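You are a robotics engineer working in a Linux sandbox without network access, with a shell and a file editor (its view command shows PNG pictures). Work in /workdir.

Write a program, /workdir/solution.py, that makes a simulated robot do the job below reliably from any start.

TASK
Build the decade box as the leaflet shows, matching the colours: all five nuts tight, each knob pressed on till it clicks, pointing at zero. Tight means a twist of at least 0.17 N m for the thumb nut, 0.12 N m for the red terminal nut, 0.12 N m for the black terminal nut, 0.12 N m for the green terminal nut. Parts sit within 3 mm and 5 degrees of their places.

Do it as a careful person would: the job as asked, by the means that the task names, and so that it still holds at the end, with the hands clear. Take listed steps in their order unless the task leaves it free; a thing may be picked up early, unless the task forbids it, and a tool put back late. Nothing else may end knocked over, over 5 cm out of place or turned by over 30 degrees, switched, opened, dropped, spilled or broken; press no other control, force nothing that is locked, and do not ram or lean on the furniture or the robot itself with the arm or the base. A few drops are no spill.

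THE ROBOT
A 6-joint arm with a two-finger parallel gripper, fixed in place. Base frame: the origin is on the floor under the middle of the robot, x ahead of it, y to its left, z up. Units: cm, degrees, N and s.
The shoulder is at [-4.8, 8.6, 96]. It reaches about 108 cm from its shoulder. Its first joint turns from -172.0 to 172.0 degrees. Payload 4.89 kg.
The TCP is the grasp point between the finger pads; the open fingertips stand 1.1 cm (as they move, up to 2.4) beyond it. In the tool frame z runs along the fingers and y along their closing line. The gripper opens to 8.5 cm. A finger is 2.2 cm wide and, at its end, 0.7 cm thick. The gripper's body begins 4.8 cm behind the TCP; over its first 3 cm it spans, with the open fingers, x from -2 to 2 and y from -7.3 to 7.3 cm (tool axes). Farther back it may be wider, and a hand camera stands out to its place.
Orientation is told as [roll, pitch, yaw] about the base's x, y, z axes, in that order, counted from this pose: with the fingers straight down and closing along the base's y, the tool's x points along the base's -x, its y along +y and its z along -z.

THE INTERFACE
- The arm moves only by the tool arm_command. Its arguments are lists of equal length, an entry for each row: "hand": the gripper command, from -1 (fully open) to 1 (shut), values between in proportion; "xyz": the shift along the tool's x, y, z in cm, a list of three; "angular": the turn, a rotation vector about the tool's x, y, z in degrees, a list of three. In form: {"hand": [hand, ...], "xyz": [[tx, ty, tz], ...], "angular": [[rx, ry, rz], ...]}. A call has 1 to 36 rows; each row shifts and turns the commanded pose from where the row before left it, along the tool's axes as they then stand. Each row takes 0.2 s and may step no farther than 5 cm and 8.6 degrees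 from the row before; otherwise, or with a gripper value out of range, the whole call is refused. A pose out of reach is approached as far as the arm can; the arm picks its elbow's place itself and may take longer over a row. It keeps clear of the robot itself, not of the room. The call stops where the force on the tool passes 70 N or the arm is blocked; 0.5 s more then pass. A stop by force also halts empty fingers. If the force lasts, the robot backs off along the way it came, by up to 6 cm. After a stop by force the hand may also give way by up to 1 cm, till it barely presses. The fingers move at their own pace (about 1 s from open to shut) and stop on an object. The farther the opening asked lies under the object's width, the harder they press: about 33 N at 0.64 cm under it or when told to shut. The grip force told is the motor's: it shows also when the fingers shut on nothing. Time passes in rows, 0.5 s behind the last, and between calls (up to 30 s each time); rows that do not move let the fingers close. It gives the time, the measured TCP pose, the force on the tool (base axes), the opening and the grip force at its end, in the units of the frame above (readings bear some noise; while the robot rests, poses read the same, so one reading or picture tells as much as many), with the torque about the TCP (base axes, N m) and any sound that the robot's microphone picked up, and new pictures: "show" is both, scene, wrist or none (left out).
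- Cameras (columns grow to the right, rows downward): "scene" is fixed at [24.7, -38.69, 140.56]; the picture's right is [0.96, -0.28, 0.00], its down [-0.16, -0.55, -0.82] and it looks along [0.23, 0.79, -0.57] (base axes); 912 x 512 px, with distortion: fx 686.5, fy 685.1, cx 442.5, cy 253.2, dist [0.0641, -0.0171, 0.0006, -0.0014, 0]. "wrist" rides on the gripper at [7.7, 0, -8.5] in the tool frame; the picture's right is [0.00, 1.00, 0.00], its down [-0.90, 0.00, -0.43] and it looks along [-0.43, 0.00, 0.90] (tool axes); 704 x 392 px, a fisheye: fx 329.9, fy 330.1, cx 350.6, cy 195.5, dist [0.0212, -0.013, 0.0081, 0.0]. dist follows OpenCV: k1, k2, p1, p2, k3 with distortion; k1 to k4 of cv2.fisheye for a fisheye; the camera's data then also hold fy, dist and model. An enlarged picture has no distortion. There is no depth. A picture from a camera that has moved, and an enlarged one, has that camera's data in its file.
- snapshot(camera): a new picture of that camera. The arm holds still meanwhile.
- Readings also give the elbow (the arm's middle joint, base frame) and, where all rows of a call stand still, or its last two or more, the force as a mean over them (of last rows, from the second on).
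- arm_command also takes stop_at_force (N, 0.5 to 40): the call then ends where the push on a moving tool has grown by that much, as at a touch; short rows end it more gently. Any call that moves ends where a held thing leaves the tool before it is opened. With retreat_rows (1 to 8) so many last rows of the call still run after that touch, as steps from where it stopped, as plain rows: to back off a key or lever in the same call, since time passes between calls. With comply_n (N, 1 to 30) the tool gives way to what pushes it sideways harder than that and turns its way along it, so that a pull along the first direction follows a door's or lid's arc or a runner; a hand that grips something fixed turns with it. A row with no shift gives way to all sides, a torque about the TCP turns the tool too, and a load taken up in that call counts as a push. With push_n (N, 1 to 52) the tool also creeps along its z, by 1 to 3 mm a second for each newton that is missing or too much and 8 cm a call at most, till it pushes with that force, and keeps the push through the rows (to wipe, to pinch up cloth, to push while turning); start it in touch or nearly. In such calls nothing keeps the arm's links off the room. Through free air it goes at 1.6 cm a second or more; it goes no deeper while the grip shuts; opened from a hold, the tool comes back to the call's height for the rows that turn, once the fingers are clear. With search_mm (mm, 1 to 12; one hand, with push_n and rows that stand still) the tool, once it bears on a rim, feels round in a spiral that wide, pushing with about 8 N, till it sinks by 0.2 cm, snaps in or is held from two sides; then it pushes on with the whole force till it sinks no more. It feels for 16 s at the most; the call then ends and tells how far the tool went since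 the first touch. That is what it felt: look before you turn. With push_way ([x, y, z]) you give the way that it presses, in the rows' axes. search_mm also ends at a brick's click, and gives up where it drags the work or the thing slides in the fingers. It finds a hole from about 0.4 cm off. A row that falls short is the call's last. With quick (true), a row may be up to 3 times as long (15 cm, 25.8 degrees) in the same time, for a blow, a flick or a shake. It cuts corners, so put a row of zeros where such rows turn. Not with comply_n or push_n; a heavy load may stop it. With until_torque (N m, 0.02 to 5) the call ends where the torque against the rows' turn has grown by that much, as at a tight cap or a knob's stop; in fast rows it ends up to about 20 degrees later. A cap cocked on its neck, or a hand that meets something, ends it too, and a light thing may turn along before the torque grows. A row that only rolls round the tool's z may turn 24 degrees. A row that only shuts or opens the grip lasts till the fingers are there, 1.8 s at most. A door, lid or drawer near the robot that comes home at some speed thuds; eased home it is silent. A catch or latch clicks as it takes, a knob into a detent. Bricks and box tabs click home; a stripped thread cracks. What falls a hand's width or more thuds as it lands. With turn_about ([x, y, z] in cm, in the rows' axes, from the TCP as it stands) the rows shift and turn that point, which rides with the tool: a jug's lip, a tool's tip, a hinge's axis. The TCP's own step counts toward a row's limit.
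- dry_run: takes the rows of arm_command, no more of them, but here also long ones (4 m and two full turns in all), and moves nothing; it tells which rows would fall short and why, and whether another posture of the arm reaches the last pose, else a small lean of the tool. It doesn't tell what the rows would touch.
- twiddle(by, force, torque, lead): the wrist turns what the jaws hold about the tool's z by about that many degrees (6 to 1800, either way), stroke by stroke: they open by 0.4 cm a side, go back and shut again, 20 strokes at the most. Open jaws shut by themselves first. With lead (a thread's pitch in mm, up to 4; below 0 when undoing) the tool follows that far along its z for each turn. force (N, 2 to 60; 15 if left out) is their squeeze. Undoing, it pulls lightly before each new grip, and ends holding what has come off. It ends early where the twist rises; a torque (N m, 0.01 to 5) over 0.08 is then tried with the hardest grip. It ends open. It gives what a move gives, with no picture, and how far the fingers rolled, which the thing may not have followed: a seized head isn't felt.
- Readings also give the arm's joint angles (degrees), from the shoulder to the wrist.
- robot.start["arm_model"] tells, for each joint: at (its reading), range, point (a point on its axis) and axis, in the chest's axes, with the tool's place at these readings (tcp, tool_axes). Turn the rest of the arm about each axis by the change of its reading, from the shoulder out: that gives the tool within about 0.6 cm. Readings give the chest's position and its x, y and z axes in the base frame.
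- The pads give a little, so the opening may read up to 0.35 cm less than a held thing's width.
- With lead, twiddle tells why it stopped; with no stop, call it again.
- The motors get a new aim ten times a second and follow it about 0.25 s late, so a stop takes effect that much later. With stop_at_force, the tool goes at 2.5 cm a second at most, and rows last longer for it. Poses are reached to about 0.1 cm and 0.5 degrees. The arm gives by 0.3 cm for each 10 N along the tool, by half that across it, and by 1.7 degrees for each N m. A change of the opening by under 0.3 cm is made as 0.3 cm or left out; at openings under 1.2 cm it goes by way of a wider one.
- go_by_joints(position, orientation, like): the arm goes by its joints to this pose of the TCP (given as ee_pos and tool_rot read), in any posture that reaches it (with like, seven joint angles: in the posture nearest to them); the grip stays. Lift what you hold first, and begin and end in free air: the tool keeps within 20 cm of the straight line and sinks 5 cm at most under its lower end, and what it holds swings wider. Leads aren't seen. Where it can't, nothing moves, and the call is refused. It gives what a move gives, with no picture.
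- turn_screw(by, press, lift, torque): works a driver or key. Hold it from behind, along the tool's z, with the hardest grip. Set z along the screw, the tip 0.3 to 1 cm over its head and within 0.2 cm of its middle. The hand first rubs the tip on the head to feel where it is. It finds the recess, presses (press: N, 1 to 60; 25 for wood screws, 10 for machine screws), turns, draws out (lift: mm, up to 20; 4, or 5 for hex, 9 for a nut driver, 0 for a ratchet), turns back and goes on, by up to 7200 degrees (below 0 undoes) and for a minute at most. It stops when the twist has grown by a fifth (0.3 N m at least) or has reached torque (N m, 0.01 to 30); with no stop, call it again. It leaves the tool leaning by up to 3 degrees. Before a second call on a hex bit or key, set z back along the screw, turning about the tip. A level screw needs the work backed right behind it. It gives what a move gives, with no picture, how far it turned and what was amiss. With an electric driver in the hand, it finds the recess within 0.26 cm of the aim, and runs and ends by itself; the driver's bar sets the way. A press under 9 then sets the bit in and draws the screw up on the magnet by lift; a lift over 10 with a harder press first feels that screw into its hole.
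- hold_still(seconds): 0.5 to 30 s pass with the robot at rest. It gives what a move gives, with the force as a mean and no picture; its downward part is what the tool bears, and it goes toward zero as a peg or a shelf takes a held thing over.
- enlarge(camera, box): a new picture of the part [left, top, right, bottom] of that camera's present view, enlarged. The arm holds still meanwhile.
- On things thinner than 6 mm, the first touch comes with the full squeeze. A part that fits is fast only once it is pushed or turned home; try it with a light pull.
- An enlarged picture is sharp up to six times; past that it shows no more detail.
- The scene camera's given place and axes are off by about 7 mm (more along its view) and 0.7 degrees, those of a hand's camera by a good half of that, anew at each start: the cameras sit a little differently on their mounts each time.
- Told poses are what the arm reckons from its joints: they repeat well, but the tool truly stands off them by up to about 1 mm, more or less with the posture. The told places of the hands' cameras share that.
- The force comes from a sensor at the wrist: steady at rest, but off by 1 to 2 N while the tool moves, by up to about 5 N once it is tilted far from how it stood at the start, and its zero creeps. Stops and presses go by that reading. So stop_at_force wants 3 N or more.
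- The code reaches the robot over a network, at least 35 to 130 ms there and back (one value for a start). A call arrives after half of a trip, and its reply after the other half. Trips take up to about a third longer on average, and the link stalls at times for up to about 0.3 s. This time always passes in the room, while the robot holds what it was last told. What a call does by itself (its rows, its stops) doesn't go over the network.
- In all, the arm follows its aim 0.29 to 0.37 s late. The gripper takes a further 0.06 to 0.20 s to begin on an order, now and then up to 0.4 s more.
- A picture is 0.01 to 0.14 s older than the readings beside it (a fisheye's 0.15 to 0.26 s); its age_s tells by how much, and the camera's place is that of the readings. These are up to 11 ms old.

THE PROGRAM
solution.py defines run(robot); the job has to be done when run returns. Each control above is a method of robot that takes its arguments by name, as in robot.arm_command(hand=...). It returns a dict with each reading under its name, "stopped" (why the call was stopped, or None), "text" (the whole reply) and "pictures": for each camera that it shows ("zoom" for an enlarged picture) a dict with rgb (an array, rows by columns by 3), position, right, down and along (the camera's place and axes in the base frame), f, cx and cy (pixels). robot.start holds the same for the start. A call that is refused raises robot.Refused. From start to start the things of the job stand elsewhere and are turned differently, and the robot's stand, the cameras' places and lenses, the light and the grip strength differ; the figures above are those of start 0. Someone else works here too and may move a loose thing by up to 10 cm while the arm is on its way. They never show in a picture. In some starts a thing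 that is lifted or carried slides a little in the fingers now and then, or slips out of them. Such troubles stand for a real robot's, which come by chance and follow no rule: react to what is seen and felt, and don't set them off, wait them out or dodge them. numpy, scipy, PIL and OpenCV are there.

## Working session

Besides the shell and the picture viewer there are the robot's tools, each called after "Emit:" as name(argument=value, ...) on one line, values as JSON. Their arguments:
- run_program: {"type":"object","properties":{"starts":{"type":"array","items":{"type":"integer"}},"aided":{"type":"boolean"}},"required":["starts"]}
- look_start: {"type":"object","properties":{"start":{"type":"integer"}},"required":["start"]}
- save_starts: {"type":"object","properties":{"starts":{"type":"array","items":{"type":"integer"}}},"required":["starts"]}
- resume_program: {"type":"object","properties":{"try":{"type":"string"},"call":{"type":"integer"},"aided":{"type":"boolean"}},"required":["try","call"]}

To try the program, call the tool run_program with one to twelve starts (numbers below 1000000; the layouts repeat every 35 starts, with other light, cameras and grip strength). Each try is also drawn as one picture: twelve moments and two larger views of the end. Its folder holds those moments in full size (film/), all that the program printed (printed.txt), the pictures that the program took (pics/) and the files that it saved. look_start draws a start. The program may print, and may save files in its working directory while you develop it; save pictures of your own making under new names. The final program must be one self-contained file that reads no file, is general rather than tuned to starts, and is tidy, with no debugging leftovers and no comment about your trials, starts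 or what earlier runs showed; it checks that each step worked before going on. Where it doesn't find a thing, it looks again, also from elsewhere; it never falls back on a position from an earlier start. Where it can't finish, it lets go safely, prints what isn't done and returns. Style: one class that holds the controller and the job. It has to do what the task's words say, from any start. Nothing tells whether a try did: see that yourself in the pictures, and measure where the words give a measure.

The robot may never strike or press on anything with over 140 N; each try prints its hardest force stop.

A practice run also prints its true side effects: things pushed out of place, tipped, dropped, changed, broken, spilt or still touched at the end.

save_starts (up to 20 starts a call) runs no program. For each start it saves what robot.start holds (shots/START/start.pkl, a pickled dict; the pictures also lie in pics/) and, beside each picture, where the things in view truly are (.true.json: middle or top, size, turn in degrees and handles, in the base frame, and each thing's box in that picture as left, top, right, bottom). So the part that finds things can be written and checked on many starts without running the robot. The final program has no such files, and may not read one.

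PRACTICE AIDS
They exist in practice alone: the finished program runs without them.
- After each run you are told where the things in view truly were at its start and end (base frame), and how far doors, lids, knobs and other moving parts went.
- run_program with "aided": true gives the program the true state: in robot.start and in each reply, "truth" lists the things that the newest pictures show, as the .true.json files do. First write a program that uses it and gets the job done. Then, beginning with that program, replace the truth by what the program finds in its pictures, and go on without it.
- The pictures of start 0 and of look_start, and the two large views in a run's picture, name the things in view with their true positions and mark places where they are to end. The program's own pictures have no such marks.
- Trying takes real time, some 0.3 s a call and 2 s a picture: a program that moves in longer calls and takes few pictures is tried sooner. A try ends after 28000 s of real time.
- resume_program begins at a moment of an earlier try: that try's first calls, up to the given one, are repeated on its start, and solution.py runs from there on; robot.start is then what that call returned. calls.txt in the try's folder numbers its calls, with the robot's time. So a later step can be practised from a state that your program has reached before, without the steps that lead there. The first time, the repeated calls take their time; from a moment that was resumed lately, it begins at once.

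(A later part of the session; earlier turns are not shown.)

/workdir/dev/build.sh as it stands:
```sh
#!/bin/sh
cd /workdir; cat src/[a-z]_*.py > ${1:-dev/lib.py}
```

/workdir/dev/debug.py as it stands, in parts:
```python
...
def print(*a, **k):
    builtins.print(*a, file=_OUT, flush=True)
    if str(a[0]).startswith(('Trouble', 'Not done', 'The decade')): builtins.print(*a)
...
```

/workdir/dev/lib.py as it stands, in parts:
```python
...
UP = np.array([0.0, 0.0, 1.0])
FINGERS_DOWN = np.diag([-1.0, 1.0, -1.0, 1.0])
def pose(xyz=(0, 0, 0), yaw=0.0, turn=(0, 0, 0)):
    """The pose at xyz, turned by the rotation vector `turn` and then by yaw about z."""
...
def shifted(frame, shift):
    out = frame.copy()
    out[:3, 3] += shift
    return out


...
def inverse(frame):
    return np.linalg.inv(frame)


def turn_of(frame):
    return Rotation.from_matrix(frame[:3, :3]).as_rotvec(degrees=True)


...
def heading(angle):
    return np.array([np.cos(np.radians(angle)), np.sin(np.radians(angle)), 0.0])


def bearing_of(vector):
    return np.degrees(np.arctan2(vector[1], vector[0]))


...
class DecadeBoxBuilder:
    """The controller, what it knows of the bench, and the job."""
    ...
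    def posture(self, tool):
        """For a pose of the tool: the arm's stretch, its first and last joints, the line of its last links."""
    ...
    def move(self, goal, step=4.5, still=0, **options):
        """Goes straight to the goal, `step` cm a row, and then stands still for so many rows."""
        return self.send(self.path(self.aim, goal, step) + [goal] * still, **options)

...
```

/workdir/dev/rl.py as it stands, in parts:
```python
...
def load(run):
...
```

```bash
cd /workdir; sed -n 520,810p src/e_builder.py
```

```text
            tool = frame @ inverse(self.held)
            lean = tilt_of(tool @ FINGERS_DOWN)
            barred = lean > MOST_LEAN + 5 or apply(tool, points)[:, 2].min() < -0.3
            return lean + 100 * (tilt_of(frame) > 1) + 100 * (tilt_of(frame) > 100) + 1000 * barred

        points, spins = hand_points(self.opening), [0] if self.load.kind == "deck" else range(0, 360, 5)
        rest = min((rest @ pose(yaw=spin) for rest in self.load.rests for spin in spins), key=cost)
        hand = rest @ inverse(self.held) @ FINGERS_DOWN
        hinge = np.cross(hand[:3, 2], UP)
        rest = pose(turn=hinge / max(length(hinge), 1e-9) * np.clip(tilt_of(hand) - 36, 0, 11)) @ rest
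        return shifted(rest, -footing(self.load.shape, rest))

    def next_grasps(self, rest):
        """A few of the grips that will suit the held part best, once it has settled from this pose."""
        settled = min(self.load.rests, key=lambda other: abs(tilt_of(other) - tilt_of(rest)))
        grasps = self.grasps_on(self.load, settled)
        grasps = [grasp for grasp in grasps if grasp.cost < grasps[0].cost + 1e-4]
        return grasps[::max(1, len(grasps) // 8)]

    def free_place(self):
        """A pose on bare bench for the held part, near by, with room for the hand now and when it comes back.

        If there is none, the part goes back to where it was taken from.
        """
        def cost_of(tool, width, spare):
            return self.crowding(tool, width + CLEARANCE, None) if self.reaches(tool, spare) else BARRED

        def cost_later(place):
            costs = sorted(cost_of(place @ grasp.tool, grasp.width, 2) for grasp in grasps)
            return np.mean(costs[:max(1, len(costs) - 2)])

        here, rest = self.tool @ self.held, self.way_to_set_down()
        step, grasps = length(self.ground[1, 0] - self.ground[0, 0]), self.next_grasps(rest)
        room = np.minimum(step * ndimage.distance_transform_edt(self.bare),
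                          gaps(self.scene(), self.ground + 0.5 * UP, 6))
        away = length((self.ground - self.shoulder)[..., :2])
        usable = (away > 42) & (away < 86) & (room > 2.5) & (length((self.ground - here[:3, 3])[..., :2]) > 3)
        score = 8 * np.minimum(room, 5) - length(self.ground - here[:3, 3]) * 0.5 + 100
        best, least = self.taken_from, BARRED / 2
        for cell in peaks(score * usable, 9, 0)[:16]:
            for place in (pose(self.ground[cell], yaw) for yaw in range(0, 360, 20)):
                tool = shifted(place @ rest @ inverse(self.held), 0.5 * UP)
                cost = self.turning(tool) - score[cell] / 40
                if cost < least:
                    cost += cost_of(tool, self.opening, 1)
                if cost < least:
                    cost += min(cost_later(place), 10)
                if cost < least:
                    best, least = place @ rest, cost
        return best

    def put_down(self):
        """Sets the held part down on the bench, or lays the panel back on its rest."""
        part = self.load
        place = self.rest if part is self.panel else self.free_place()
        tool = place @ inverse(self.held)
        self.travel(self.raised(tool))
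        if not self.move(shifted(tool, 1.5 * UP), 0.5, stop_at_force=6):
            self.move(shifted(tool, -UP), 0.15, stop_at_force=3)
        part.pose, part.upset = place, tilt_of(place) > 1
        self.release()

    # ------------------------------------------------------------ the steps

    def fetch(self, part):
        """Ends holding the part along its axis. One that needs another grip is first stood on a free place."""
        for _ in range(5):
            self.pick(part)
            upright = tilt_of(self.held @ FINGERS_DOWN) < 8 and abs(self.opening - part.width) < 0.35
            if upright and self.seating(part, self.held)[0] < 1.2 * DETOUR:
                return
            self.put_down()
        raise RuntimeError(f"no grip on the {part.name} lets it be put in its place")

    def lower_onto(self, part):
        """Lowers the held part onto its pin or into its seat, and checks by the depth that it went on."""
        spin = inverse(self.place_of(part, part.stops)) @ self.seating(part, self.held)[1]

        def tool_at(height, nudge=(0, 0)):
            return self.place_of(part, height) @ spin @ inverse(self.held) @ pose([*nudge, 0])

        for _ in range(2):
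            self.travel(self.raised(tool_at(part.meets, (0, 0) if part is self.panel else (-2, 0))))
            if part is not self.panel:
                self.measure_case()
            self.measure_load()
            self.move(self.raised(tool_at(part.meets)))
            for nudge in NUDGES:
                self.settle(tool_at(part.meets + 0.25, nudge))
                if not self.move(tool_at(part.stops - 0.7, nudge), 0.12, stop_at_force=3.5):
                    raise RuntimeError(f"the {part.name} met nothing at its place")
                foot = (inverse(self.case) @ self.tool @ self.held)[2, 3]
                if foot < part.stops + min(0.25, 0.45 * (part.meets - part.stops)):
                    return
        raise RuntimeError(f"the {part.name} wouldn't go onto its place")

    def run_down(self, part):
        """Spins the nut down its thread in long strokes, till it bears."""
        axis, self.load = self.tool @ self.held, None
        self.hand = part.width + 0.7
        tool = pose(axis[:3, 3], yaw_of(self.tool)) @ pose([0, 0, part.grip + fingertip(part.width)]) @ FINGERS_DOWN
        self.grip(self.hand)
        self.move(tool, 0.1, still=1)
        self.trim(0.5)
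        first, stalls = part.turned, 0
        while part.turned < THREAD + 800:
            back = -STROKE - self.posture(self.aim).roll
            sag = (self.tool - tool)[2, 3] + (part.turned - first) / 360 * PITCH - self.reply["ft_force"][2] / 29
            start = shifted(self.aim, -np.clip(0.7 * sag, -0.2, 0.2) * UP)
            rows = [start @ pose(yaw=back * i / 14) for i in range(15)]
            self.send([self.aim, *rows, rows[-1]], [self.hand] * 16 + [0])
            before = self.posture(self.tool).roll
            bears = self.send([self.aim @ pose(yaw=2 * STROKE * i / 14) for i in range(1, 15)], [0] * 14,
                              until_torque=0.08)
            part.turned += self.posture(self.tool).roll - before
            if abs(self.opening - part.width) > 0.25:
                raise RuntimeError(f"the {part.name} came off its thread")
            stalls = stalls + 1 if bears else 0
            if bears and (part.turned > THREAD - 220 or stalls > 2):
                return

    def tighten(self, part):
        """Twists the nut till the wrist feels more than counts as tight, by as wide a margin as the grip holds."""
        for margin in (1.45, 1.3, 1.15, 1.1, 1.05):
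            self.note(self.robot.twiddle(by=360, force=15, torque=round(part.tight * margin, 3), lead=10 * PITCH))
            self.aim, self.hand = self.tool.copy(), self.opening
            if "rose to the torque asked" in (self.reply["stopped"] or ""):
                return
        raise RuntimeError(f"the {part.name} didn't come tight")

    def press(self, part):
        """Presses the knob till it clicks: in the grip, and failing that with the shut fingers on its cap."""
        for depth in (1.1, 0.3):
            self.move(shifted(self.aim, -depth * UP), 0.1, still=2)
            if self.reply.get("heard"):
                self.move(shifted(self.tool, 0.05 * UP), 0.3)
                return
        self.move(shifted(self.tool, 0.05 * UP), 0.3)
        self.release()
        self.grip(0)
        cap = pose(self.place_of(part, part.home + 1.75 + fingertip(0))[:3, 3], yaw_of(self.aim)) @ FINGERS_DOWN
        self.move(shifted(cap, 0.5 * UP), 0.3)
        self.move(shifted(cap, -1.8 * UP), 0.1, stop_at_force=32)
        if not self.reply.get("heard"):
            raise RuntimeError(f"the {part.name} didn't click")

    def install(self, part):
        """Puts the part on its place, fastens it, and checks by eye that it sits there."""
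        if not part.placed:
            if part is self.panel and not self.panel_hides_case():
                tool = self.case @ inverse(part.pose) @ self.plan_grasp(part).tool
                self.travel(self.raised(shifted(tool, (self.case - tool)[:3, 3]) @ pose([-5, 0, 0]), 10))
                self.measure_case()
            self.fetch(part)
            self.lower_onto(part)
            part.placed = True
        if part.fastens and not part.fastened:
            if part.kind == "knob":
                self.press(part)
            else:
                self.run_down(part)
                self.tighten(part)
            part.fastened = True
        self.release()
        if part is self.panel:
            self.measure_case()
        elif self.seen_at_place(part, part.home) is None:
            raise RuntimeError(f"the {part.name} isn't seen at its place")
        part.done = True

    # ------------------------------------------------------------ after a mishap

    def clear_hand(self):
        """Puts down a loose part that is held, and lifts the hand clear."""
        if self.load and not self.load.placed:
            self.put_down()
        self.release()

    def take_stock(self, part, wide):
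        """Finds out where the part is now. One that sits on its place is gripped again to be fastened."""
        self.clear_hand()
        part.upset = True
        self.survey(wide)
        place = self.place_of(part, part.home)
        if part is self.panel or not (part.placed or part.pose is None or length((part.pose - place)[:2, 3]) < 2):
            return
        above = self.raised(pose(place[:3, 3], bearing_of(place[:3, 3] - self.shoulder)) @ FINGERS_DOWN)
        self.travel(above)
        found = self.seen_at_place(part, part.home, (part.home + part.stops) / 2, part.stops)
        if found is None and part.placed and not part.fastened:
            part.placed, part.turned = False, 0.0
            self.survey(wide)
        elif found is not None:
            part.placed, part.pose = True, None
            if part.fastens and not part.fastened:
                part.pose, self.hand = found, part.width + CLEARANCE
                tool = self.plan_grasp(part).tool
                self.travel(self.raised(tool))
                self.close_on(part, tool, part.width)

    def drag(self, part):
        """Draws a part out into the open under the tips of the shut fingers."""
        def freedom(way):
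            rooms = [self.room(body + way * share, part).min() for share in (0.25, 0.5, 1)]
            return np.mean(rooms) - 0.05 * length(foot + way - self.shoulder)

        foot, body = footing(part.shape, part.pose), apply(part.pose, fill(part.shape))
        top = np.array([*foot[:2], body[:, 2].max()])
        tools = [pose(top, yaw, (0, slant, 0)) @ FINGERS_DOWN @ pose([1.1 * np.sign(slant), 0, -fingertip(0)])
                 for slant in SLANTS for yaw in range(0, 360, 15)]
        shift = max((3.5 * heading(way) for way in range(0, 360, 15)), key=freedom)
        tools = [tool for tool in tools if self.reaches(tool, 0.3) and self.reaches(shifted(tool, shift))]
        costs = [max(self.crowding(shifted(tool, way - 0.7 * UP), 0, part) for way in (0, shift))
                 + tilt_of(tool @ FINGERS_DOWN) / 200 for tool in tools]
        if min(costs, default=BARRED) >= BARRED:
            raise RuntimeError(f"the {part.name} is out of reach")
        tool = tools[np.argmin(costs)]
        self.hand = 0
        self.travel(self.raised(tool))
        if not self.move(shifted(tool, UP), 0.5, stop_at_force=6):
            self.move(shifted(tool, -1.2 * UP), 0.15, stop_at_force=4)
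        if abs((self.tool - tool)[2, 3]) < 0.9:
            self.move(shifted(self.tool, -0.3 * UP), 0.15, still=1)
            self.move(shifted(self.aim, shift), 0.3, stop_at_force=20)
        self.move(self.raised(self.aim), 1.5)

    def make_room(self, part):
        """For a part that the hand can't get at: moves a loose neighbour away, or else drags the part out."""
        def distance(other):
            return length(footing(other.shape, other.pose) - footing(part.shape, part.pose))

        loose = [other for other in self.parts if other.pose is not None and other is not part
                 and other is not self.panel]
        nearest = min(loose, key=distance, default=None)
        part.blocked.clear()
        if nearest and distance(nearest) < 4.5 and not nearest.blocked:
            nearest.upset = True
            self.pick(nearest)
            self.put_down()
        else:
            self.inspect(part)
            self.drag(part)
            self.survey()

    # ------------------------------------------------------------ the job

    def succeeds(self, tries, step, *arguments):
        """Calls the step with the count of its failures so far, till it works or the tries are used up."""
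        for failures in range(tries):
            try:
                step(failures, *arguments)
                return True
            except (RuntimeError, ValueError, self.robot.Refused) as trouble:
                print(f"Trouble: {trouble}.")
        return False

    def get_bearings(self, failures):
        self.calibrate(self.find_panel())
        self.survey(wide=failures % 2 == 1)

    def see_to(self, failures, part):
        """Installs the part. After a failure it first looks round afresh, every third time from farther out."""
        if failures:
            self.take_stock(part, wide=failures % 3 == 0)
            if len(part.blocked) > 1 and part.pose is not None and part is not self.panel:
                self.make_room(part)
        self.install(part)

    def withdraw(self, failures):
        """Leaves the hand empty, open and well above the work."""
        if failures < 2:
            self.clear_hand()
        else:
            self.release()
        self.move(self.raised(self.aim, 16))
        if self.case is not None:
            self.look_from(self.case[:3, 3], yaw_of(self.site))

    def build(self):
        if self.succeeds(4, self.get_bearings):
            for part in self.parts:
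                if not self.succeeds(15, self.see_to, part) and not part.fastened:
                    break
        self.succeeds(3, self.withdraw)
        missing = [part.name for part in self.parts if not part.done]
        print("Not done: " + ", ".join(missing) + "." if missing else "The decade box is built.")


def run(robot):
    DecadeBoxBuilder(robot).build()
```

```bash
cd /workdir; cat dev/rl.py; cat dev/t5.py; cat dev/t8.py; cat dev/plan_026.py; cat dev/debug.py; cat dev/mk.sh; python3 -c "
import pickle
s=pickle.load(open('shots/31/start.pkl','rb'))
print(s['arm_model']); print(s['chest position'])"
```

```text
# helpers to replay logs of the debug build
import sys,pickle,time
sys.path.insert(0,'/workdir'); sys.path.insert(0,'/workdir/dev')
from lib import *
from mont import montage
np.set_printoptions(precision=3,suppress=True,linewidth=190)
def load(run):
    out=[]
    for tag,q,st,tr in pickle.load(open(f'/workdir/runs/{run}/log.pkl','rb')):
        q=dict(q); q['rgb']=cv2.imdecode(q['rgb'],1); out.append(SimpleNamespace(tag=tag,pic=q,st=SimpleNamespace(**st),truth=tr))
    mats=[]
    for e in out:
        e.usual=np.median(mats,axis=0) if mats else None
        if e.pic.get('model')=='fisheye': mats.append(mat_colour(e.pic['rgb'],e.usual))
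    return out
def view(e): return make_view(e.pic,e.st.mount,[(finger_shape(e.st.opening),e.st.tool)],e.usual)
class Stub:
    Refused=KeyError
    def __init__(s,k): s.start=pickle.load(open(f'/workdir/shots/{k%35}/start.pkl','rb'))
def builder(run,e):
    b=DecadeBoxBuilder(Stub(int(run.split('start')[1]))); s=e.st
    b.tool=s.tool; b.aim=s.tool.copy(); b.opening=s.opening; b.mount=s.mount; b.case=s.case; b.held=s.held; b.bench=s.bench; b.play=s.play
    for p,(n,po,pl) in zip(b.parts,s.parts): p.pose=po; p.placed=pl
    b.load=next((p for p in b.parts if p.name==s.load and p.pose is None and not p.placed),None) or next((p for p in b.parts if p.name==s.load),None)
    b.rest=getattr(s,'rest',None); b.site=getattr(s,'site',None)
    if b.site is not None: b.ground=apply(b.site,grid(42,58,0.5))
    return b
def draw(e,results=(),scale=1):
    im=cv2.resize(e.pic['rgb'][...,::-1].copy(),None,fx=scale,fy=scale)
    for r in results:
        for ed in r.edges:
            px=project(ed.view,apply(r.pose,ed.local))
            for p,g in zip(px,ed.good): cv2.circle(im,tuple(int(v) for v in np.rint((p+.5)*scale-.5)),1,(0,255,0) if g else (255,0,255),-1)
    return im
import lib
RES=[]
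_f=lib.fit
def _fit(views,shape,guess,*a,**k):
    r=_f(views,shape,guess,*a,**k); r.guess=guess; RES.append(r); return r
lib.fit=_fit
def resurvey(run,L,first):
    """a builder after the survey whose first picture is L[first]"""
    e0=next(e for e in L if e.tag=='survey'); b=builder(run,L[first])
    if b.site is None:
        P=e0.st.parts[4][1]; outward=yaw_of(P)+90; outward+=180*(abs(wrap(outward-bearing_of(P[:3,3]-b.shoulder)))>90)
        b.site=pose([*P[:2,3],b.bench],outward)@pose([12,0,0]); b.ground=apply(b.site,grid(42,58,0.5))
    n=0
    while first+n<len(L) and L[first+n].tag=='survey': n+=1
    it=iter(L[first:first+n]); b.look_from=lambda *a: view(next(it)); b.survey(wide=n==8); return b
def mapimage(b,scale=3):
    h=((b.distances<0).sum(axis=2)*0.5); im=cv2.applyColorMap(np.clip(h*16,0,255).astype(np.uint8),cv2.COLORMAP_JET); im[h==0]=(90,90,90); im[b.bare]=(200,200,200)
    im[gaps(b.scene(),b.ground+0.4*UP)<0]=(255,255,255) ; return cv2.resize(im[::-1,::-1],None,fx=scale,fy=scale,interpolation=cv2.INTER_NEAREST)
LOOKCOL=np.array([(160,120,90),(0,0,255),(0,220,255),(0,200,0),(255,60,0),(90,60,50),(0,0,0),(255,255,255),(200,0,200)],np.uint8)
# kinematic test of fetching fallen parts
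from rl import *
import importlib.util
def tool_of(r):
    R=np.eye(4); R[:3,:3]=Rotation.from_euler('xyz',r['tool_rot'],degrees=True).as_matrix(); return shifted(R@FINGERS_DOWN,r['ee_pos'])
class Fake:
    Refused=KeyError
    def __init__(s,b): s.b=b; s.T=b.aim.copy(); s.t=0; s.w=8.5; s.worst=[0,0,99]
    def arm_command(s,hand,xyz,angular,**o):
        assert len(hand)==len(xyz)<=36
        for h,x,a in zip(hand,xyz,angular):
            pure=length(x)<1e-4 and length(a[:2])<1e-4
            assert length(x)<=5 and length(a)<=(24 if pure else 8.6),(x,a)
            s.T=s.T@pose(x,turn=a); s.t+=0.2; p=s.b.posture(s.T); s.worst=[max(s.worst[0],p.stretch),max(s.worst[1],abs(p.roll)),min(s.worst[2],p.links[:,2].min()-74-4.3)]
        s.t+=0.5; s.w=max((1-hand[-1])*4.25,s.width if hand[-1]==1 else 0)
        return dict(stopped=None,text='',time=s.t,ee_pos=s.T[:3,3],tool_rot=Rotation.from_matrix((s.T@FINGERS_DOWN)[:3,:3]).as_euler('xyz',degrees=True),gripper_width=s.w,ft_force=[0,0,0],heard='snap')
rng=np.random.default_rng(0)
for run in sys.argv[1:]:
    L=load(run); b=resurvey(run,L,[e.tag for e in L].index('survey')); b.rest=b.panel.pose; r=b.robot=Fake(b)
    b.measure_loose=lambda *a,**k:None
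    def inspect(p):
        if tilt_of(p.pose)>1:
            f=footing(p.shape,p.pose); best=min(p.rests,key=lambda x:abs(tilt_of(x)-tilt_of(p.pose))); p.pose=pose([*f[:2],b.bench],bearing_of(p.pose[:3,2]))@best
        p.upset=tilt_of(p.pose)>1
    b.inspect=inspect; pg=b.plan_grasp; fp=b.free_place; log=[]
    def plan(p):
        G=pg(p); g=G.tool; r.width=G.width; s='[tilt %.0f slant %.0f lean %.0f crowd %.2f]'%(tilt_of(p.pose),tilt_of(inverse(p.pose)@g@FINGERS_DOWN),tilt_of(g@FINGERS_DOWN),b.crowding(g,G.width+.9,p))+('' if G.width==p.width else 'ROUGH')
        if s not in log[-1:]: log.append(s)
        return G
    def free():
        q=fp(); t=q@inverse(b.held); log.append('put(%.0f lean %.0f cr %.2f)'%(tilt_of(q),tilt_of(t@FINGERS_DOWN),b.crowding(shifted(t,.5*UP),3,None))); return q
    b.plan_grasp=plan; b.free_place=free
    for p in b.parts:
        if p is b.panel: continue
        old=p.pose; rest=p.rests[rng.integers(1,min(len(p.rests),4))]; p.pose=pose(old[:3,3],rng.uniform(0,360))@rest; p.upset=True; p.blocked.clear(); del log[:]; r.width=p.width; t0=time.time(); r.worst=[0,0,99]
        try: b.fetch(p)
        except RuntimeError as e: log.append('TROUBLE '+str(e))
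        print(p.name,'r %.0f'%length((old[:3,3]-b.shoulder)[:2]),*log,np.round(r.worst),'%.0fs'%(time.time()-t0),flush=True); b.load=None; p.pose=None; b.release()
# plans the grasps of a whole job on logged surveys: python3 dev/t8.py runs...
from rl import *
import multiprocessing as mp
def one(run):
    L=load(run); b=resurvey(run,L,[e.tag for e in L].index('survey')); b.rest=b.panel.pose; out=[]
    for p in b.parts:
        if p.pose is None: out.append(p.name+' none'); continue
        r=length((p.pose[:3,3]-b.shoulder)[:2]); t0=time.time()
        try:
            g=b.plan_grasp(p); c=b.crowding(g.tool,g.width+.9,p); j=b.posture(g.tool).links; links=np.linspace(j[:-1],j[1:],14).reshape(-1,3)
            if g.detours or c>0.3: out.append('%s r%.0f lean %.0f det %.1f crowd %.2f link %.1f %.1fs'%(p.name,r,tilt_of(g.tool@FINGERS_DOWN),g.detours,c,b.room(links,p,12).min(),time.time()-t0))
        except RuntimeError as e: out.append('!!! r%.0f %s'%(r,e))
        p.placed,p.pose=True,None
    return run+': '+' | '.join(out)
if __name__=='__main__':
    for s in mp.Pool(2).imap(one,sys.argv[1:]): print(s,flush=True)
# part index: 0-3 decks, 4 panel, 5-6 thumb nuts, 7-9 collars, 10-12 terminal nuts, 13-16 knobs
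PLAN = {17: {3: 0.15, 6: 0.1, 10: 0.1, 14: 0.0},
        77: {2: 0.0, 4: 0.5, 8: 0.0, 12: 0.05, 16: 0.0},
        84: {1: 0.7, 5: 0.8, 9: 0.0, 13: 0.9},
        16: {0: 0.0, 6: 0.0, 7: 0.0, 14: 0.0},
        3: {2: 0.0, 5: 0.0, 11: 0.6, 15: 0.0},
        19: {1: 0.0, 6: 0.0, 9: 0.0, 16: 0.0},
        5: {3: 0.85, 8: 0.9, 10: 0.0, 13: 0.0}}
DRAG = {}


# ---- development wrapper
import pickle, time
np.set_printoptions(precision=3, suppress=True, linewidth=190)
import builtins
_OUT = open('debug.txt', 'w')
def print(*a, **k):
    builtins.print(*a, file=_OUT, flush=True)
    if str(a[0]).startswith(('Trouble', 'Not done', 'The decade')): builtins.print(*a)
_CALLS = []; _LOG = []; _S = SimpleNamespace(b=None, truth=None, tag='')
def _state(b):
    return dict(tool=b.tool, opening=b.opening, mount=b.mount, case=b.case, held=b.held, load=b.load and b.load.name, bench=b.bench, time=b.reply['time'], play=b.play, site=b.site, rest=b.rest,
                parts=[(p.name, p.pose, p.placed) for p in b.parts])
def _true(*names):
    for t in _S.truth or []:
        if all(n in t['name'] for n in names): print('      TRUE', t['name'], t['centre'], t['yaw'], t['tilt'], t['foot_top_z'])
class _Robot:
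    def __init__(s, robot): s._r = robot; s.start = robot.start; s.Refused = robot.Refused; s.n = 0
    def __getattr__(s, name):
        def call(**k):
            r = getattr(s._r, name)(**k); s.n += 1; _CALLS.append((s.n, name, _S.tag, {a: v for a, v in k.items() if a not in ('xyz', 'angular', 'hand')}, {a: v for a, v in r.items() if a not in ('pictures', 'truth')}))
            if r.get('truth'): _S.truth = r['truth']
            if 'ee_pos' in r and (r['stopped'] or r.get('heard') or name != 'arm_command' or _S.tag in ('press', 'run_down')):
                print('    #%d' % s.n, name, 't', r['time'], r['ee_pos'], r['tool_rot'], 'F', r['ft_force'], 'Tz', r['torque'][2], 'w', r['gripper_width'], 'g', r['grip_force'], r.get('heard', ''), r.get('fingers rolled', ''), (r['stopped'] or '')[:150].replace("; the commanded pose now lies on the row's line, as far along as the tool got", ''))
            return r
        return call
_fit = fit
def fit(views, shape, guess, slack, *a, **k):
    r = _fit(views, shape, guess, slack, *a, **k)
    if _S.tag.startswith(('measure', 'seen_at')):
        d = inverse(guess) @ r.pose; print('      fit', _S.tag, len(_LOG) - 1, d[:3, 3], turn_of(d).round(2), 'share %.2f' % r.share, sum(len(e.local) for e in r.edges))
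    return r
def _wrap(name):
    f = getattr(DecadeBoxBuilder, name)
    def g(b, *a, **k):
        old, _S.tag = _S.tag, name; part = a[0] if a and hasattr(a[0], 'kind') else None; t0 = time.time()
        if name in ('install', 'pick', 'lower_onto', 'put_down', 'survey', 'run_down', 'press', 'tighten', 'inspect', 'drag', 'make_room', 'take_stock'): print(' ' * (name != 'install') * 2 + name, part.name if part else '', 't', b.reply['time'], '#%d' % b.robot.n, flush=True)
        try: r = f(b, *a, **k)
        finally: _S.tag = old
        if name == 'calibrate': print('mount', b.mount[:3, 3], turn_of(b.mount), 'bench', b.bench)
        if name == 'survey': print('   case', b.case[:3, 3], yaw_of(b.case), [(p.name, None if p.pose is None else p.pose[:2, 3].round(1).tolist()) for p in b.parts if not p.placed])
        if name == 'survey' and b.reply['time'] > 45: [print('      TRUE', t['name'], t['centre'], t['yaw'], t['tilt'], t['foot_top_z']) for t in _S.truth or [] if t['tilt']]
        if name == 'plan_grasp': t = r.tool; print('    grasp', t[:3, 3], 'yaw %.0f lean %.0f detours %.1f w %.2f' % (yaw_of(t), tilt_of(t @ FINGERS_DOWN), r.detours, r.width), 'crowd %.2f' % b.crowding(t, r.width + CLEARANCE, part), 'stretch %.1f roll %.0f' % (b.posture(t).stretch, b.posture(t).roll), '%.1fs' % (time.time() - t0))
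        if name == 'pick': print('    held', b.held[:3, 3], 'w', b.opening, 'g', b.reply['grip_force'])
        if name == 'settle': m = inverse(a[0] @ b.held) @ b.tool @ b.held; print('    settled', m[:3, 3], turn_of(m).round(2), 't', b.reply['time'])
        if name == 'lower_onto': print('    foot', (inverse(b.place_of(part, 0)) @ b.tool @ b.held)[:3, 3])
        if name == 'inspect': print('      think', apply(part.pose, bounds(part.shape)[0]), 'tilt %.0f' % tilt_of(part.pose), 'heading %.0f' % bearing_of(part.pose[:3, 2]))
        if name == 'free_place': print('    place', r[:3, 3], 'tilt %.0f lean %.0f' % (tilt_of(r), tilt_of(r @ inverse(b.held) @ FINGERS_DOWN)), '%.1fs' % (time.time() - t0))
        if name in ('measure_loose', 'seen_at_place', 'inspect') and part is not b.panel: _true(*part.name.replace('brass', '').split())
        if name == 'measure_load': _true(*b.load.name.replace('brass', '').replace('white', '').split()); print('      think', apply(b.tool @ b.held, bounds(b.load.shape)[0]), 'yaw %.1f tilt %.1f' % (yaw_of(b.tool @ b.held), tilt_of(b.tool @ b.held)))
        return r
    setattr(DecadeBoxBuilder, name, g)
for _n in ('install', 'pick', 'lower_onto', 'put_down', 'survey', 'run_down', 'press', 'calibrate', 'plan_grasp', 'settle', 'measure_loose', 'measure_load', 'measure_case', 'find_panel', 'tighten', 'inspect', 'seen_at_place', 'drag', 'make_room', 'take_stock', 'free_place'):
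    _wrap(_n)
_view_of = DecadeBoxBuilder.view_of
def _logged(b, picture):
    q = dict(picture); q['rgb'] = cv2.imencode('.png', picture['rgb'])[1]; _LOG.append((_S.tag, q, _state(b), _S.truth)); return _view_of(b, picture)
DecadeBoxBuilder.view_of = _logged
_send = DecadeBoxBuilder.send
def _dropping(b, rows, hands=None, **o):
    i = next((i for i, p in enumerate(b.parts) if p is b.load), None)
    if i in _S.plan and _S.tag in ('lower_onto', 'put_down') and len(rows) > 5 and hands is None:
        share = _S.plan.pop(i); top = next(j for j in range(1, len(rows)) if np.allclose(rows[j], rows[j - 1], atol=1e-6))
        j = int(round(top + share * (len(rows) - top))) if share >= 0 else max(1, int(top * (1 + share)))
        j = min(j, len(rows) - 1); rows = rows[:j + 1] + [rows[j]] * 10; hands = [0] * j + [b.load.width + 2] * 5 + [0] * 6
        print('Trouble INJECTED drop of', b.load.name, 'row', j, 'of', len(rows), rows[j][:3, 3])
    return _send(b, rows, hands, **o)
DecadeBoxBuilder.send = _dropping
def run(robot):
    b = DecadeBoxBuilder(_Robot(robot))
    k = min(_EE, key=lambda k: length(np.subtract(_EE[k], robot.start['ee_pos'][:2])))
    _S.plan = dict(PLAN.get(k, {})) if length(np.subtract(_EE[k], robot.start['ee_pos'][:2])) < 0.1 else {}
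    drags = set(DRAG.get(k, ())) if _S.plan else set(); stock = b.take_stock
    def stocked(part, wide):
        stock(part, wide); i = [p is part for p in b.parts].index(True)
        if i in drags and part.pose is not None: drags.discard(i); part.blocked += [np.eye(4)] * 2; print('Trouble INJECTED blocked', part.name)
    b.take_stock = stocked
    if LIMIT is not None:
        inner = b.install
        def limited(part):
            if [p is part for p in b.parts].index(True) >= LIMIT: raise KeyboardInterrupt
            inner(part)
        b.install = limited
    try: b.build()
    except KeyboardInterrupt: print('limit reached')
    finally: pickle.dump(_LOG, open('log.pkl', 'wb')); pickle.dump(_CALLS, open('calls.pkl', 'wb'))
#!/bin/sh
cd /workdir; dev/build.sh; cat dev/lib.py dev/debug.py dev/plan.py > solution.py; echo "LIMIT = ${1:-None}" >> solution.py
python3 - >> solution.py <<'P'
import pickle
exec(open('/workdir/dev/plan.py').read())
print('_EE =', {k: tuple(pickle.load(open(f'/workdir/shots/{k}/start.pkl','rb'))['ee_pos'][:2]) for k in [0, *PLAN]})
P
python3 -c "import ast;ast.parse(open('solution.py').read())"
{'at': [-17.84, -0.73, 0.0, 99.26, 98.53, 89.97, -17.88], 'range': [[-170.0, 170.0], [-95.0, 112.0], [0.0, 0.0], [2.0, 164.0], [-66.0, 273.0], [-170.0, 170.0], [-175.0, 175.0]], 'point': [[6.0, 0.0, 0.0], [10.23, 13.14, 0.0], [10.23, 13.14, 0.0], [5.7, 0.83, 42.5], [42.6, -11.05, 36.68], [46.49, 1.04, 36.68], [56.01, -2.02, 26.68]], 'axis': [[0.0, 0.0, 1.0], [0.3064, 0.9519, 0.0], [0.0, 0.0, 0.0], [0.3064, 0.9519, 0.0], [-0.3064, -0.9519, 0.0], [-0.9519, 0.3064, 0.0], [0.0001, 0.0005, -1.0]], 'slides': [False, False, False, False, False, False, False], 'tcp': [56.01, -2.01, 12.47], 'tool_axes': [[-1.0, -0.0007, -0.0001], [-0.0007, 1.0, 0.0005], [0.0001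, 0.0005, -1.0]]}
[-0.0, -0.0, 95.99]
```

```bash
cd /workdir; python3 - <<'P'
import pickle
C=pickle.load(open('runs/029_start1431/calls.pkl','rb'))
n=0
for c in C:
    if 'out of reach' in c[4].get('text',''):
        print(c[0],c[1],c[2],c[4]['text'][:900]); n+=1
        if n>1: break
P
grep -n "Trouble\|grasp\|think\|install" runs/029_start1431/debug.txt | sed -n 14,40p | cut -c1-200; sed -n 1,89p src/a_geometry.py; grep -n "def side_grips" -A62 src/b_models.py
```

```text
77 arm_command pick time: 216.2
ee_pos: [43.55, -11.23, 83.74]
tool_rot: [-8.9, -28.6, -4.3]
ft_force: [1.1, 0.1, 0.3]
torque: [0.04, 0.19, -0.05]
gripper_width: 3.08
grip_force: 0.1
joint angles: [-43.6, 7.7, 0.0, 158.8, 194.6, 79.6, -34.4]
elbow: [10.58, -3.39, 138.1]
out of reach, approached as far as the arm can: row 12 (row 12: the arm would meet the robot's body; short by 0.3 cm and 4.0 degrees)
joints allow a turn about the tool's z of: [210.0, -140.0]
chest position: [0.01, -0.01, 95.99]
chest axes: [[1.0, 0.0, 0.0], [0.0, 1.0, 0.0], [0.0, 0.0, 1.0]]
92 arm_command pick time: 281.6
ee_pos: [43.54, -11.15, 83.71]
tool_rot: [-9.2, -28.9, -3.9]
ft_force: [0.1, 0.3, 0.4]
torque: [0.03, 0.08, -0.03]
gripper_width: 3.08
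grip_force: 0.0
joint angles: [-43.5, 8.1, 0.0, 159.0, 195.7, 79.6, -34.6]
elbow: [10.79, -3.62, 138.11]
out of reach, approached as far as the arm can: row 12 (row 12: the arm would meet the robot's body; short by 0.3 cm and 5.0 degrees)
joints allow a turn about the tool's z of: [200.0, -140.0]
chest position: [0.01, -0.01, 95.99]
chest axes: [[1.0, 0.0, 0.0], [0.0, 1.0, 0.0], [0.0, 0.0, 1.0]]
130:      think [ 45.703 -11.783  75.494] tilt 92 heading 157
131:    grasp [ 43.554 -11.259  76.785] yaw -23 lean 42 detours 1.0 w 2.18 crowd 0.00 stretch 13.4 roll -19 0.2s
132:Trouble: the arm couldn't get there.
136:install green deck t 236.4 #85
139:      think [ 45.719 -11.773  75.485] tilt 92 heading 157
140:    grasp [ 43.561 -11.249  76.763] yaw -23 lean 42 detours 1.0 w 2.18 crowd 0.00 stretch 13.5 roll -19 0.1s
141:Trouble: the arm couldn't get there.
145:install green deck t 308.6 #102
148:      think [ 45.693 -11.768  75.493] tilt 92 heading 157
149:    grasp [ 43.544 -11.245  76.784] yaw -23 lean 42 detours 1.0 w 2.18 crowd 0.00 stretch 13.4 roll -19 0.1s
150:Trouble: the arm couldn't get there.
154:install green deck t 379.0 #117
157:      think [ 45.709 -11.776  75.48 ] tilt 93 heading 157
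158:    grasp [ 43.543 -11.239  76.737] yaw -23 lean 43 detours 1.0 w 2.18 crowd 0.00 stretch 13.5 roll -19 0.1s
159:Trouble: the arm couldn't get there.
163:install green deck t 443.2 #132
166:      think [ 45.706 -11.78   75.492] tilt 92 heading 157
167:    grasp [ 43.557 -11.254  76.782] yaw -23 lean 42 detours 1.0 w 2.18 crowd 0.00 stretch 13.5 roll -19 0.1s
168:Trouble: the arm couldn't get there.
172:install green deck t 515.1 #149
175:      think [ 45.702 -11.765  75.504] tilt 92 heading 157
176:    grasp [ 43.558 -11.243  76.803] yaw -23 lean 42 detours 1.0 w 2.18 crowd 0.00 stretch 13.4 roll -19 0.1s
177:Trouble: the arm couldn't get there.
181:install green deck t 586.2 #164
184:      think [ 45.709 -11.786  75.489] tilt 92 heading 157
185:    grasp [ 43.561 -11.259  76.781] yaw -23 lean 42 detours 1.0 w 2.18 crowd 0.00 stretch 13.5 roll -19 0.1s
186:Trouble: the arm couldn't get there.
"""Builds the decade box: switch decks, dial panel, thumb nuts, collars, terminal nuts, knobs.

Units are cm, degrees and N. A pose is a 4 x 4 matrix in the base frame. Things are modelled as
stacks of cylinders and boxes, and are found by matching those models to the wrist pictures.
A step that goes wrong raises RuntimeError; the robot then looks round afresh and tries it again.
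"""
from types import SimpleNamespace

import cv2
import numpy as np
from scipy import ndimage
from scipy.optimize import least_squares, linear_sum_assignment
from scipy.spatial.transform import Rotation

# ---------------------------------------------------------------- geometry

UP = np.array([0.0, 0.0, 1.0])
FINGERS_DOWN = np.diag([-1.0, 1.0, -1.0, 1.0])


def pose(xyz=(0, 0, 0), yaw=0.0, turn=(0, 0, 0)):
    """The pose at xyz, turned by the rotation vector `turn` and then by yaw about z."""
    out = np.eye(4)
    out[:3, :3] = (Rotation.from_euler("z", yaw, degrees=True)
                   * Rotation.from_rotvec(turn, degrees=True)).as_matrix()
    out[:3, 3] = xyz
    return out


def shifted(frame, shift):
    out = frame.copy()
    out[:3, 3] += shift
    return out


def apply(frame, points):
    return np.asarray(points, float) @ frame[:3, :3].T + frame[:3, 3]


def inverse(frame):
    return np.linalg.inv(frame)


def turn_of(frame):
    return Rotation.from_matrix(frame[:3, :3]).as_rotvec(degrees=True)


def yaw_of(frame):
    return np.degrees(np.arctan2(-frame[0, 1], frame[1, 1]))


def tilt_of(frame):
    return np.degrees(np.arccos(np.clip(frame[2, 2], -1, 1)))


def close(frame, other, distance, angle):
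    miss = inverse(frame) @ other
    return length(miss[:3, 3]) < distance and length(turn_of(miss)) < angle


def wrap(angle):
    return (angle + 180) % 360 - 180


def heading(angle):
    return np.array([np.cos(np.radians(angle)), np.sin(np.radians(angle)), 0.0])


def bearing_of(vector):
    return np.degrees(np.arctan2(vector[1], vector[0]))


def length(vector):
    return np.linalg.norm(vector, axis=-1)


def grid(half_x, half_y, step):
    """Level offsets that fill a rectangle about the origin, as an array of rows by columns by 3."""
    xs, ys = (step * np.arange(-round(h / step), round(h / step) + 1) for h in (half_x, half_y))
    x, y = np.meshgrid(xs, ys, indexing="ij")
    return np.stack([x, y, 0 * x], axis=-1)


def peaks(score, spacing, least):
    """The indices of the local maxima of a map, the highest first."""
    cells = np.argwhere((score == ndimage.maximum_filter(score, spacing)) & (score > least))
    return [tuple(cell) for cell in cells[np.argsort(-score[tuple(cells.T)])]]


126:def side_grips(part, stands):
127-    """Grips across the part's axis, in its frame. Shallow ones serve by walls and at the arm's full stretch."""
128-    grips = []
129-    for slant in SLANTS if stands else [side * slant for slant in FALLEN_SLANTS for side in (-1, 1)]:
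130-        across, along = np.sin(np.radians(abs(slant))), np.cos(np.radians(slant))
131-        beyond, height = min(1.1 * across, 0.8), part.grip + 1.1 * across
132-        if not stands:
133-            radius = 1.35 if part.kind == "deck" else part.width / 2
134-            beyond = min(beyond, max(0, radius - 0.15 - 1.1 * abs(along)))
135-        if not stands and part.kind != "deck":
136-            height = 0.05 + 1.1 * across if along > 0 else part.top - 0.2 - 1.1 * across
137-        elif along < -0.1:
138-            continue
139-        deep = pose([np.sign(slant) * beyond, 0, height], turn=(0, -slant, 0)) @ FINGERS_DOWN
140-        lower = 0.1 if part.kind == "deck" else part.grip - 0.2
141-        shallow = shifted(deep, [-0.7 * np.sign(slant), 0, -lower]) if stands else deep @ pose([0, 0, -0.3])
142-        detours = np.interp(abs(slant), [0, 1, 50, 51, 140, 141], [0, 1, 1, 1.5, 1.5, 2])
143-        for tips, extra in [(deep, 0), (shallow, 0.3)] if slant else [(deep, 0)]:
144-            grips += [grip_at(pose(yaw=spin) @ tips, part.width, detours + extra) for spin in range(0, 360, 5)]
145-    return grips
146-
147-
148-def rough_grips(part):
149-    """Grips that only serve to move a fallen part into the open: by its two ends, or a deck by its base."""
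150-    pinches = [(pose([0, 0, part.top / 2], turn=(90, 0, 0)), part.top)]
151-    if part.kind == "deck":
152-        pinches += [(pose([0, 0, 0.5], 90), 2.97), (pose([0, -0.35, 0.5]), 3.68)]
153-    return [grip_at(pinch @ pose(turn=(0, swing, 0)) @ pose([0, 0, beyond], flip), width, 3 - beyond)
154-            for pinch, width in pinches for swing in range(0, 360, 10) for flip in (0, 180) for beyond in (0.6, 0.2)]
155-
156-
157-def handle_grips(panel):
158-    return [grip_at(pose([x, 0.6, panel.grip], yaw) @ FINGERS_DOWN, panel.width, 0)
159-            for x, _ in HANDLES for yaw in (90, -90)]
160-
161-
162-def case_shape():
163-    """The open case with its board, seats, posts and studs. The dials lie along x, on the side of +y."""
164-    shape = [block("steel", (11, 0.12), 0, RIM, (0, y)) for y in (-5.48, 5.48)]
165-    shape += [block("steel", (0.12, 5.6), 0, RIM, (x, 0)) for x in (-10.88, 10.88)]
166-    shape += [block("board", (10.76, 5.36), 0, BOARD_TOP)]
167-    for colour, (x, y) in DIALS.items():
168-        shape += [block(colour, (1.85, 0.15), BOARD_TOP, SEAT_TOP, (x, y + 1.7))]
169-        for side in (-1, 1):
170-            shape += [block(colour, (0.15, 1.85), BOARD_TOP, SEAT_TOP, (x + 1.7 * side, y)),
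171-                      block(colour, (0.5, 0.15), BOARD_TOP, SEAT_TOP, (x + 1.07 * side, y - 1.7))]
172-    for at in POSTS.values():
173-        shape += [disc("metal", 0.6, BOARD_TOP, RIM - 0.01, at), disc("white", 0.6, RIM - 0.01, RIM, at)]
174-    return shape + [disc("metal", 0.5, BOARD_TOP, RIM, at) for at in STUDS] + pin_shape()
175-
176-
177-def pin_shape():
178-    """The threaded ends of the posts and studs, which stand out of the panel."""
179-    return [*(disc("brass", 0.24, RIM, POST_TOP - 0.1, at) for at in POSTS.values()),
180-            *(disc("metal", 0.24, RIM, STUD_TOP - 0.1, at) for at in STUDS)]
181-
182-
183-def panel_shape():
184-    shape = [block("white", (11, 5.6), 0, 0.2)]
185-    for colour, (x, y) in DIALS.items():
186-        shape += [disc("hole", 0.41, 0.2, 0.202, (x, y)), block(colour, (1.59, 0.35), 0.2, 0.202, (x, -0.42))]
187-    shape += [disc("hole", 0.35, 0.2, 0.202, at) for at in [*POSTS.values(), *STUDS]]
188-    for x, y in HANDLES:
```

```bash
cd /workdir; cat > dev/probe.py <<'P'


import pickle
def run(robot):
    b = DecadeBoxBuilder(robot); out = []; rng = np.random.default_rng(int(abs(robot.start['ee_pos'][0]) * 100))
    way0 = bearing_of(b.tool[:3, 3] - b.shoulder)
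    safe = pose([*(b.shoulder + 55 * heading(way0))[:2], 100], way0) @ FINGERS_DOWN
    b.move(safe)
    while len(out) < 450:
        way = way0 + rng.uniform(-25, 25); r = rng.uniform(20, 60); z = rng.choice([76.5, 76.5, 84, 104]); lean = rng.choice([0, 20, 35, 45, 55]) if z < 100 else rng.choice([0, 0, 20])
        to = rng.uniform(0, 360)
        tool = pose([*(b.shoulder + r * heading(way))[:2], z], turn=lean * heading(to)) @ pose(yaw=way + rng.uniform(-120, 120)) @ FINGERS_DOWN
        p = b.posture(tool)
        if not (p.stretch < 36 and abs(p.roll) < 160): continue
        rows = [shifted(tool, 6 * UP), tool]
        steps = [inverse(a) @ c for a, c in zip([b.aim, *rows], rows)]
        try:
            text = robot.dry_run(hand=[0.0] * 2, xyz=[s[:3, 3].round(5).tolist() for s in steps], angular=[turn_of(s).round(5).tolist() for s in steps])['text']
        except robot.Refused as e: text = 'REFUSED ' + str(e)
        out.append((tool, text))
    pickle.dump((robot.start['chest position'], b.shoulder, out), open('probe.pkl', 'wb'))
    print(out[0][1][:300])
P
dev/build.sh; cat dev/lib.py dev/probe.py > solution.py; python3 -c "import ast;ast.parse(open('solution.py').read())"
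```

```text
(no output)
```

Emit:
run_program(starts=[31,25,0], aided=true)

```text
start 31: the program ran to its end; ended at 50 s after 451 calls; force stops 0; side effects: none; picture: runs/030_start31/film.png
truly, at the start (base frame, cm): steel case middle [53.8, -45.6, 77.3], turned -152.0 degrees; red switch deck middle [54.8, -22.6, 76.7], turned -20.0 degrees; yellow switch deck middle [28.7, -32.3, 76.7], turned -19.0 degrees; green switch deck middle [49.5, -13.6, 76.7], turned 143.0 degrees; blue switch deck middle [75.9, -35.8, 76.7], turned 26.0 degrees; dial panel middle [41.7, -33.7, 76.8], turned -134.0 degrees; red terminal collar middle [19.2, -45.2, 74.6], turned -64.0 degrees; black terminal collar middle [27.4, -56.3, 74.6], turned -52.0 degrees; green terminal collar middle [32.8, -54.3, 74.6], turned -169.0 degrees; thumb nut middle [48.2, -62.1, 74.8], turned 58.0 degrees; thumb nut middle [39.0, -66.6, 74.8], turned -158.0 degrees; red terminal nut middle [21.2, -51.1, 75.0], turned 23.0 degrees; black terminal nut middle [31.0, -49.7, 75.0], turned 135.0 degrees; green terminal nut middle [39.7, -58.8, 75.0], turned -142.0 degrees; red pointer knob middle [62.7, -23.3, 74.9], turned -157.0 degrees; yellow pointer knob middle [67.9, -34.9, 74.9], turned 51.0 degrees
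truly, at the end (base frame, cm): steel case middle [53.8, -45.6, 77.3], turned -152.0 degrees; red switch deck middle [54.8, -22.6, 76.7], turned -20.0 degrees; yellow switch deck middle [28.7, -32.3, 76.7], turned -19.0 degrees; green switch deck middle [49.5, -13.6, 76.7], turned 143.0 degrees; blue switch deck middle [75.9, -35.8, 76.7], turned 26.0 degrees; dial panel middle [41.7, -33.7, 76.8], turned -134.0 degrees; red terminal collar middle [19.2, -45.2, 74.6], turned -64.0 degrees; black terminal collar middle [27.4, -56.3, 74.6], turned -52.0 degrees; green terminal collar middle [32.8, -54.3, 74.6], turned -169.0 degrees; thumb nut middle [48.2, -62.1, 74.8], turned 58.0 degrees; thumb nut middle [39.0, -66.6, 74.8], turned -158.0 degrees; red terminal nut middle [21.2, -51.1, 75.0], turned 23.0 degrees; black terminal nut middle [31.0, -49.7, 75.0], turned 135.0 degrees; green terminal nut middle [39.7, -58.8, 75.0], turned -142.0 degrees; red pointer knob middle [62.7, -23.3, 74.9], turned -157.0 degrees; yellow pointer knob middle [67.9, -34.9, 74.9], turned 51.0 degrees
every row is in reach

start 25: the program ran to its end; ended at 25 s after 451 calls; force stops 0; side effects: none; picture: runs/030_start25/film.png
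truly, at the start (base frame, cm): steel case middle [58.9, 25.6, 77.3], turned -87.0 degrees; red switch deck middle [65.0, 42.4, 76.7], turned 82.0 degrees; yellow switch deck middle [33.1, 38.7, 76.7], turned -174.0 degrees; green switch deck middle [48.4, 45.1, 76.7], turned 29.0 degrees; blue switch deck middle [74.6, 51.0, 76.7], turned -12.0 degrees; dial panel middle [42.1, 23.8, 76.8], turned -93.0 degrees; red terminal collar middle [36.5, 8.2, 74.6], turned -50.0 degrees; black terminal collar middle [52.2, 5.0, 74.6], turned 159.0 degrees; green terminal collar middle [63.3, -0.1, 74.6], turned 109.0 degrees; thumb nut middle [67.1, 10.3, 74.8], turned 68.0 degrees; thumb nut middle [65.7, -5.9, 74.8], turned 63.0 degrees; red terminal nut middle [46.6, 8.3, 75.0], turned 142.0 degrees; black terminal nut middle [60.1, 7.4, 75.0], turned 102.0 degrees; green terminal nut middle [57.7, 3.1, 75.0], turned 132.0 degrees; red pointer knob middle [45.6, 38.2, 74.9], turned -18.0 degrees; yellow pointer knob middle [55.9, 40.1, 74.9], turned 16.0 degrees
truly, at the end (base frame, cm): steel case middle [58.9, 25.6, 77.3], turned -87.0 degrees; red switch deck middle [65.0, 42.4, 76.7], turned 82.0 degrees; yellow switch deck middle [33.1, 38.7, 76.7], turned -174.0 degrees; green switch deck middle [48.4, 45.1, 76.7], turned 29.0 degrees; blue switch deck middle [74.6, 51.0, 76.7], turned -12.0 degrees; dial panel middle [42.1, 23.8, 76.8], turned -93.0 degrees; red terminal collar middle [36.5, 8.2, 74.6], turned -50.0 degrees; black terminal collar middle [52.2, 5.0, 74.6], turned 159.0 degrees; green terminal collar middle [63.3, -0.1, 74.6], turned 109.0 degrees; thumb nut middle [67.1, 10.3, 74.8], turned 68.0 degrees; thumb nut middle [65.7, -5.9, 74.8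], turned 63.0 degrees; red terminal nut middle [46.6, 8.3, 75.0], turned 142.0 degrees; black terminal nut middle [60.1, 7.4, 75.0], turned 102.0 degrees; green terminal nut middle [57.7, 3.1, 75.0], turned 132.0 degrees; red pointer knob middle [45.6, 38.2, 74.9], turned -18.0 degrees; yellow pointer knob middle [55.9, 40.1, 74.9], turned 16.0 degrees
every row is in reach

start 0: the program ran to its end; ended at 30 s after 451 calls; force stops 0; side effects: none; picture: runs/030_start0/film.png
truly, at the start (base frame, cm): steel case middle [64.7, 39.6, 77.3], turned -90.0 degrees; red switch deck middle [64.6, 60.1, 76.7], turned -29.0 degrees; yellow switch deck middle [37.7, 38.9, 76.7], turned -62.0 degrees; green switch deck middle [45.7, 57.9, 76.7], turned 26.0 degrees; blue switch deck middle [71.8, 55.7, 76.7], turned 153.0 degrees; dial panel middle [50.2, 40.1, 76.8], turned -92.0 degrees; red terminal collar middle [38.1, 23.6, 74.6], turned -117.0 degrees; black terminal collar middle [48.2, 25.9, 74.6], turned 51.0 degrees; green terminal collar middle [37.5, 30.9, 74.6], turned 41.0 degrees; thumb nut middle [75.9, 23.5, 74.8], turned 126.0 degrees; thumb nut middle [75.6, 15.3, 74.8], turned -77.0 degrees; red terminal nut middle [65.3, 21.5, 75.0], turned -167.0 degrees; black terminal nut middle [66.7, 6.0, 75.0], turned -116.0 degrees; green terminal nut middle [54.0, 16.0, 75.0], turned 54.0 degrees; red pointer knob middle [53.9, 64.1, 74.9], turned 125.0 degrees; yellow pointer knob middle [81.4, 66.2, 74.9], turned -65.0 degrees
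truly, at the end (base frame, cm): steel case middle [64.7, 39.6, 77.3], turned -90.0 degrees; red switch deck middle [64.6, 60.1, 76.7], turned -29.0 degrees; yellow switch deck middle [37.7, 38.9, 76.7], turned -62.0 degrees; green switch deck middle [45.7, 57.9, 76.7], turned 26.0 degrees; blue switch deck middle [71.8, 55.7, 76.7], turned 153.0 degrees; dial panel middle [50.2, 40.1, 76.8], turned -92.0 degrees; red terminal collar middle [38.1, 23.6, 74.6], turned -117.0 degrees; black terminal collar middle [48.2, 25.9, 74.6], turned 51.0 degrees; green terminal collar middle [37.5, 30.9, 74.6], turned 41.0 degrees; thumb nut middle [75.9, 23.5, 74.8], turned 126.0 degrees; thumb nut middle [75.6, 15.3, 74.8], turned -77.0 degrees; red terminal nut middle [65.3, 21.5, 75.0], turned -167.0 degrees; black terminal nut middle [66.7, 6.0, 75.0], turned -116.0 degrees; green terminal nut middle [54.0, 16.0, 75.0], turned 54.0 degrees; red pointer knob middle [53.9, 64.1, 74.9], turned 125.0 degrees; yellow pointer knob middle [81.4, 66.2, 74.9], turned -65.0 degrees
every row is in reach
```

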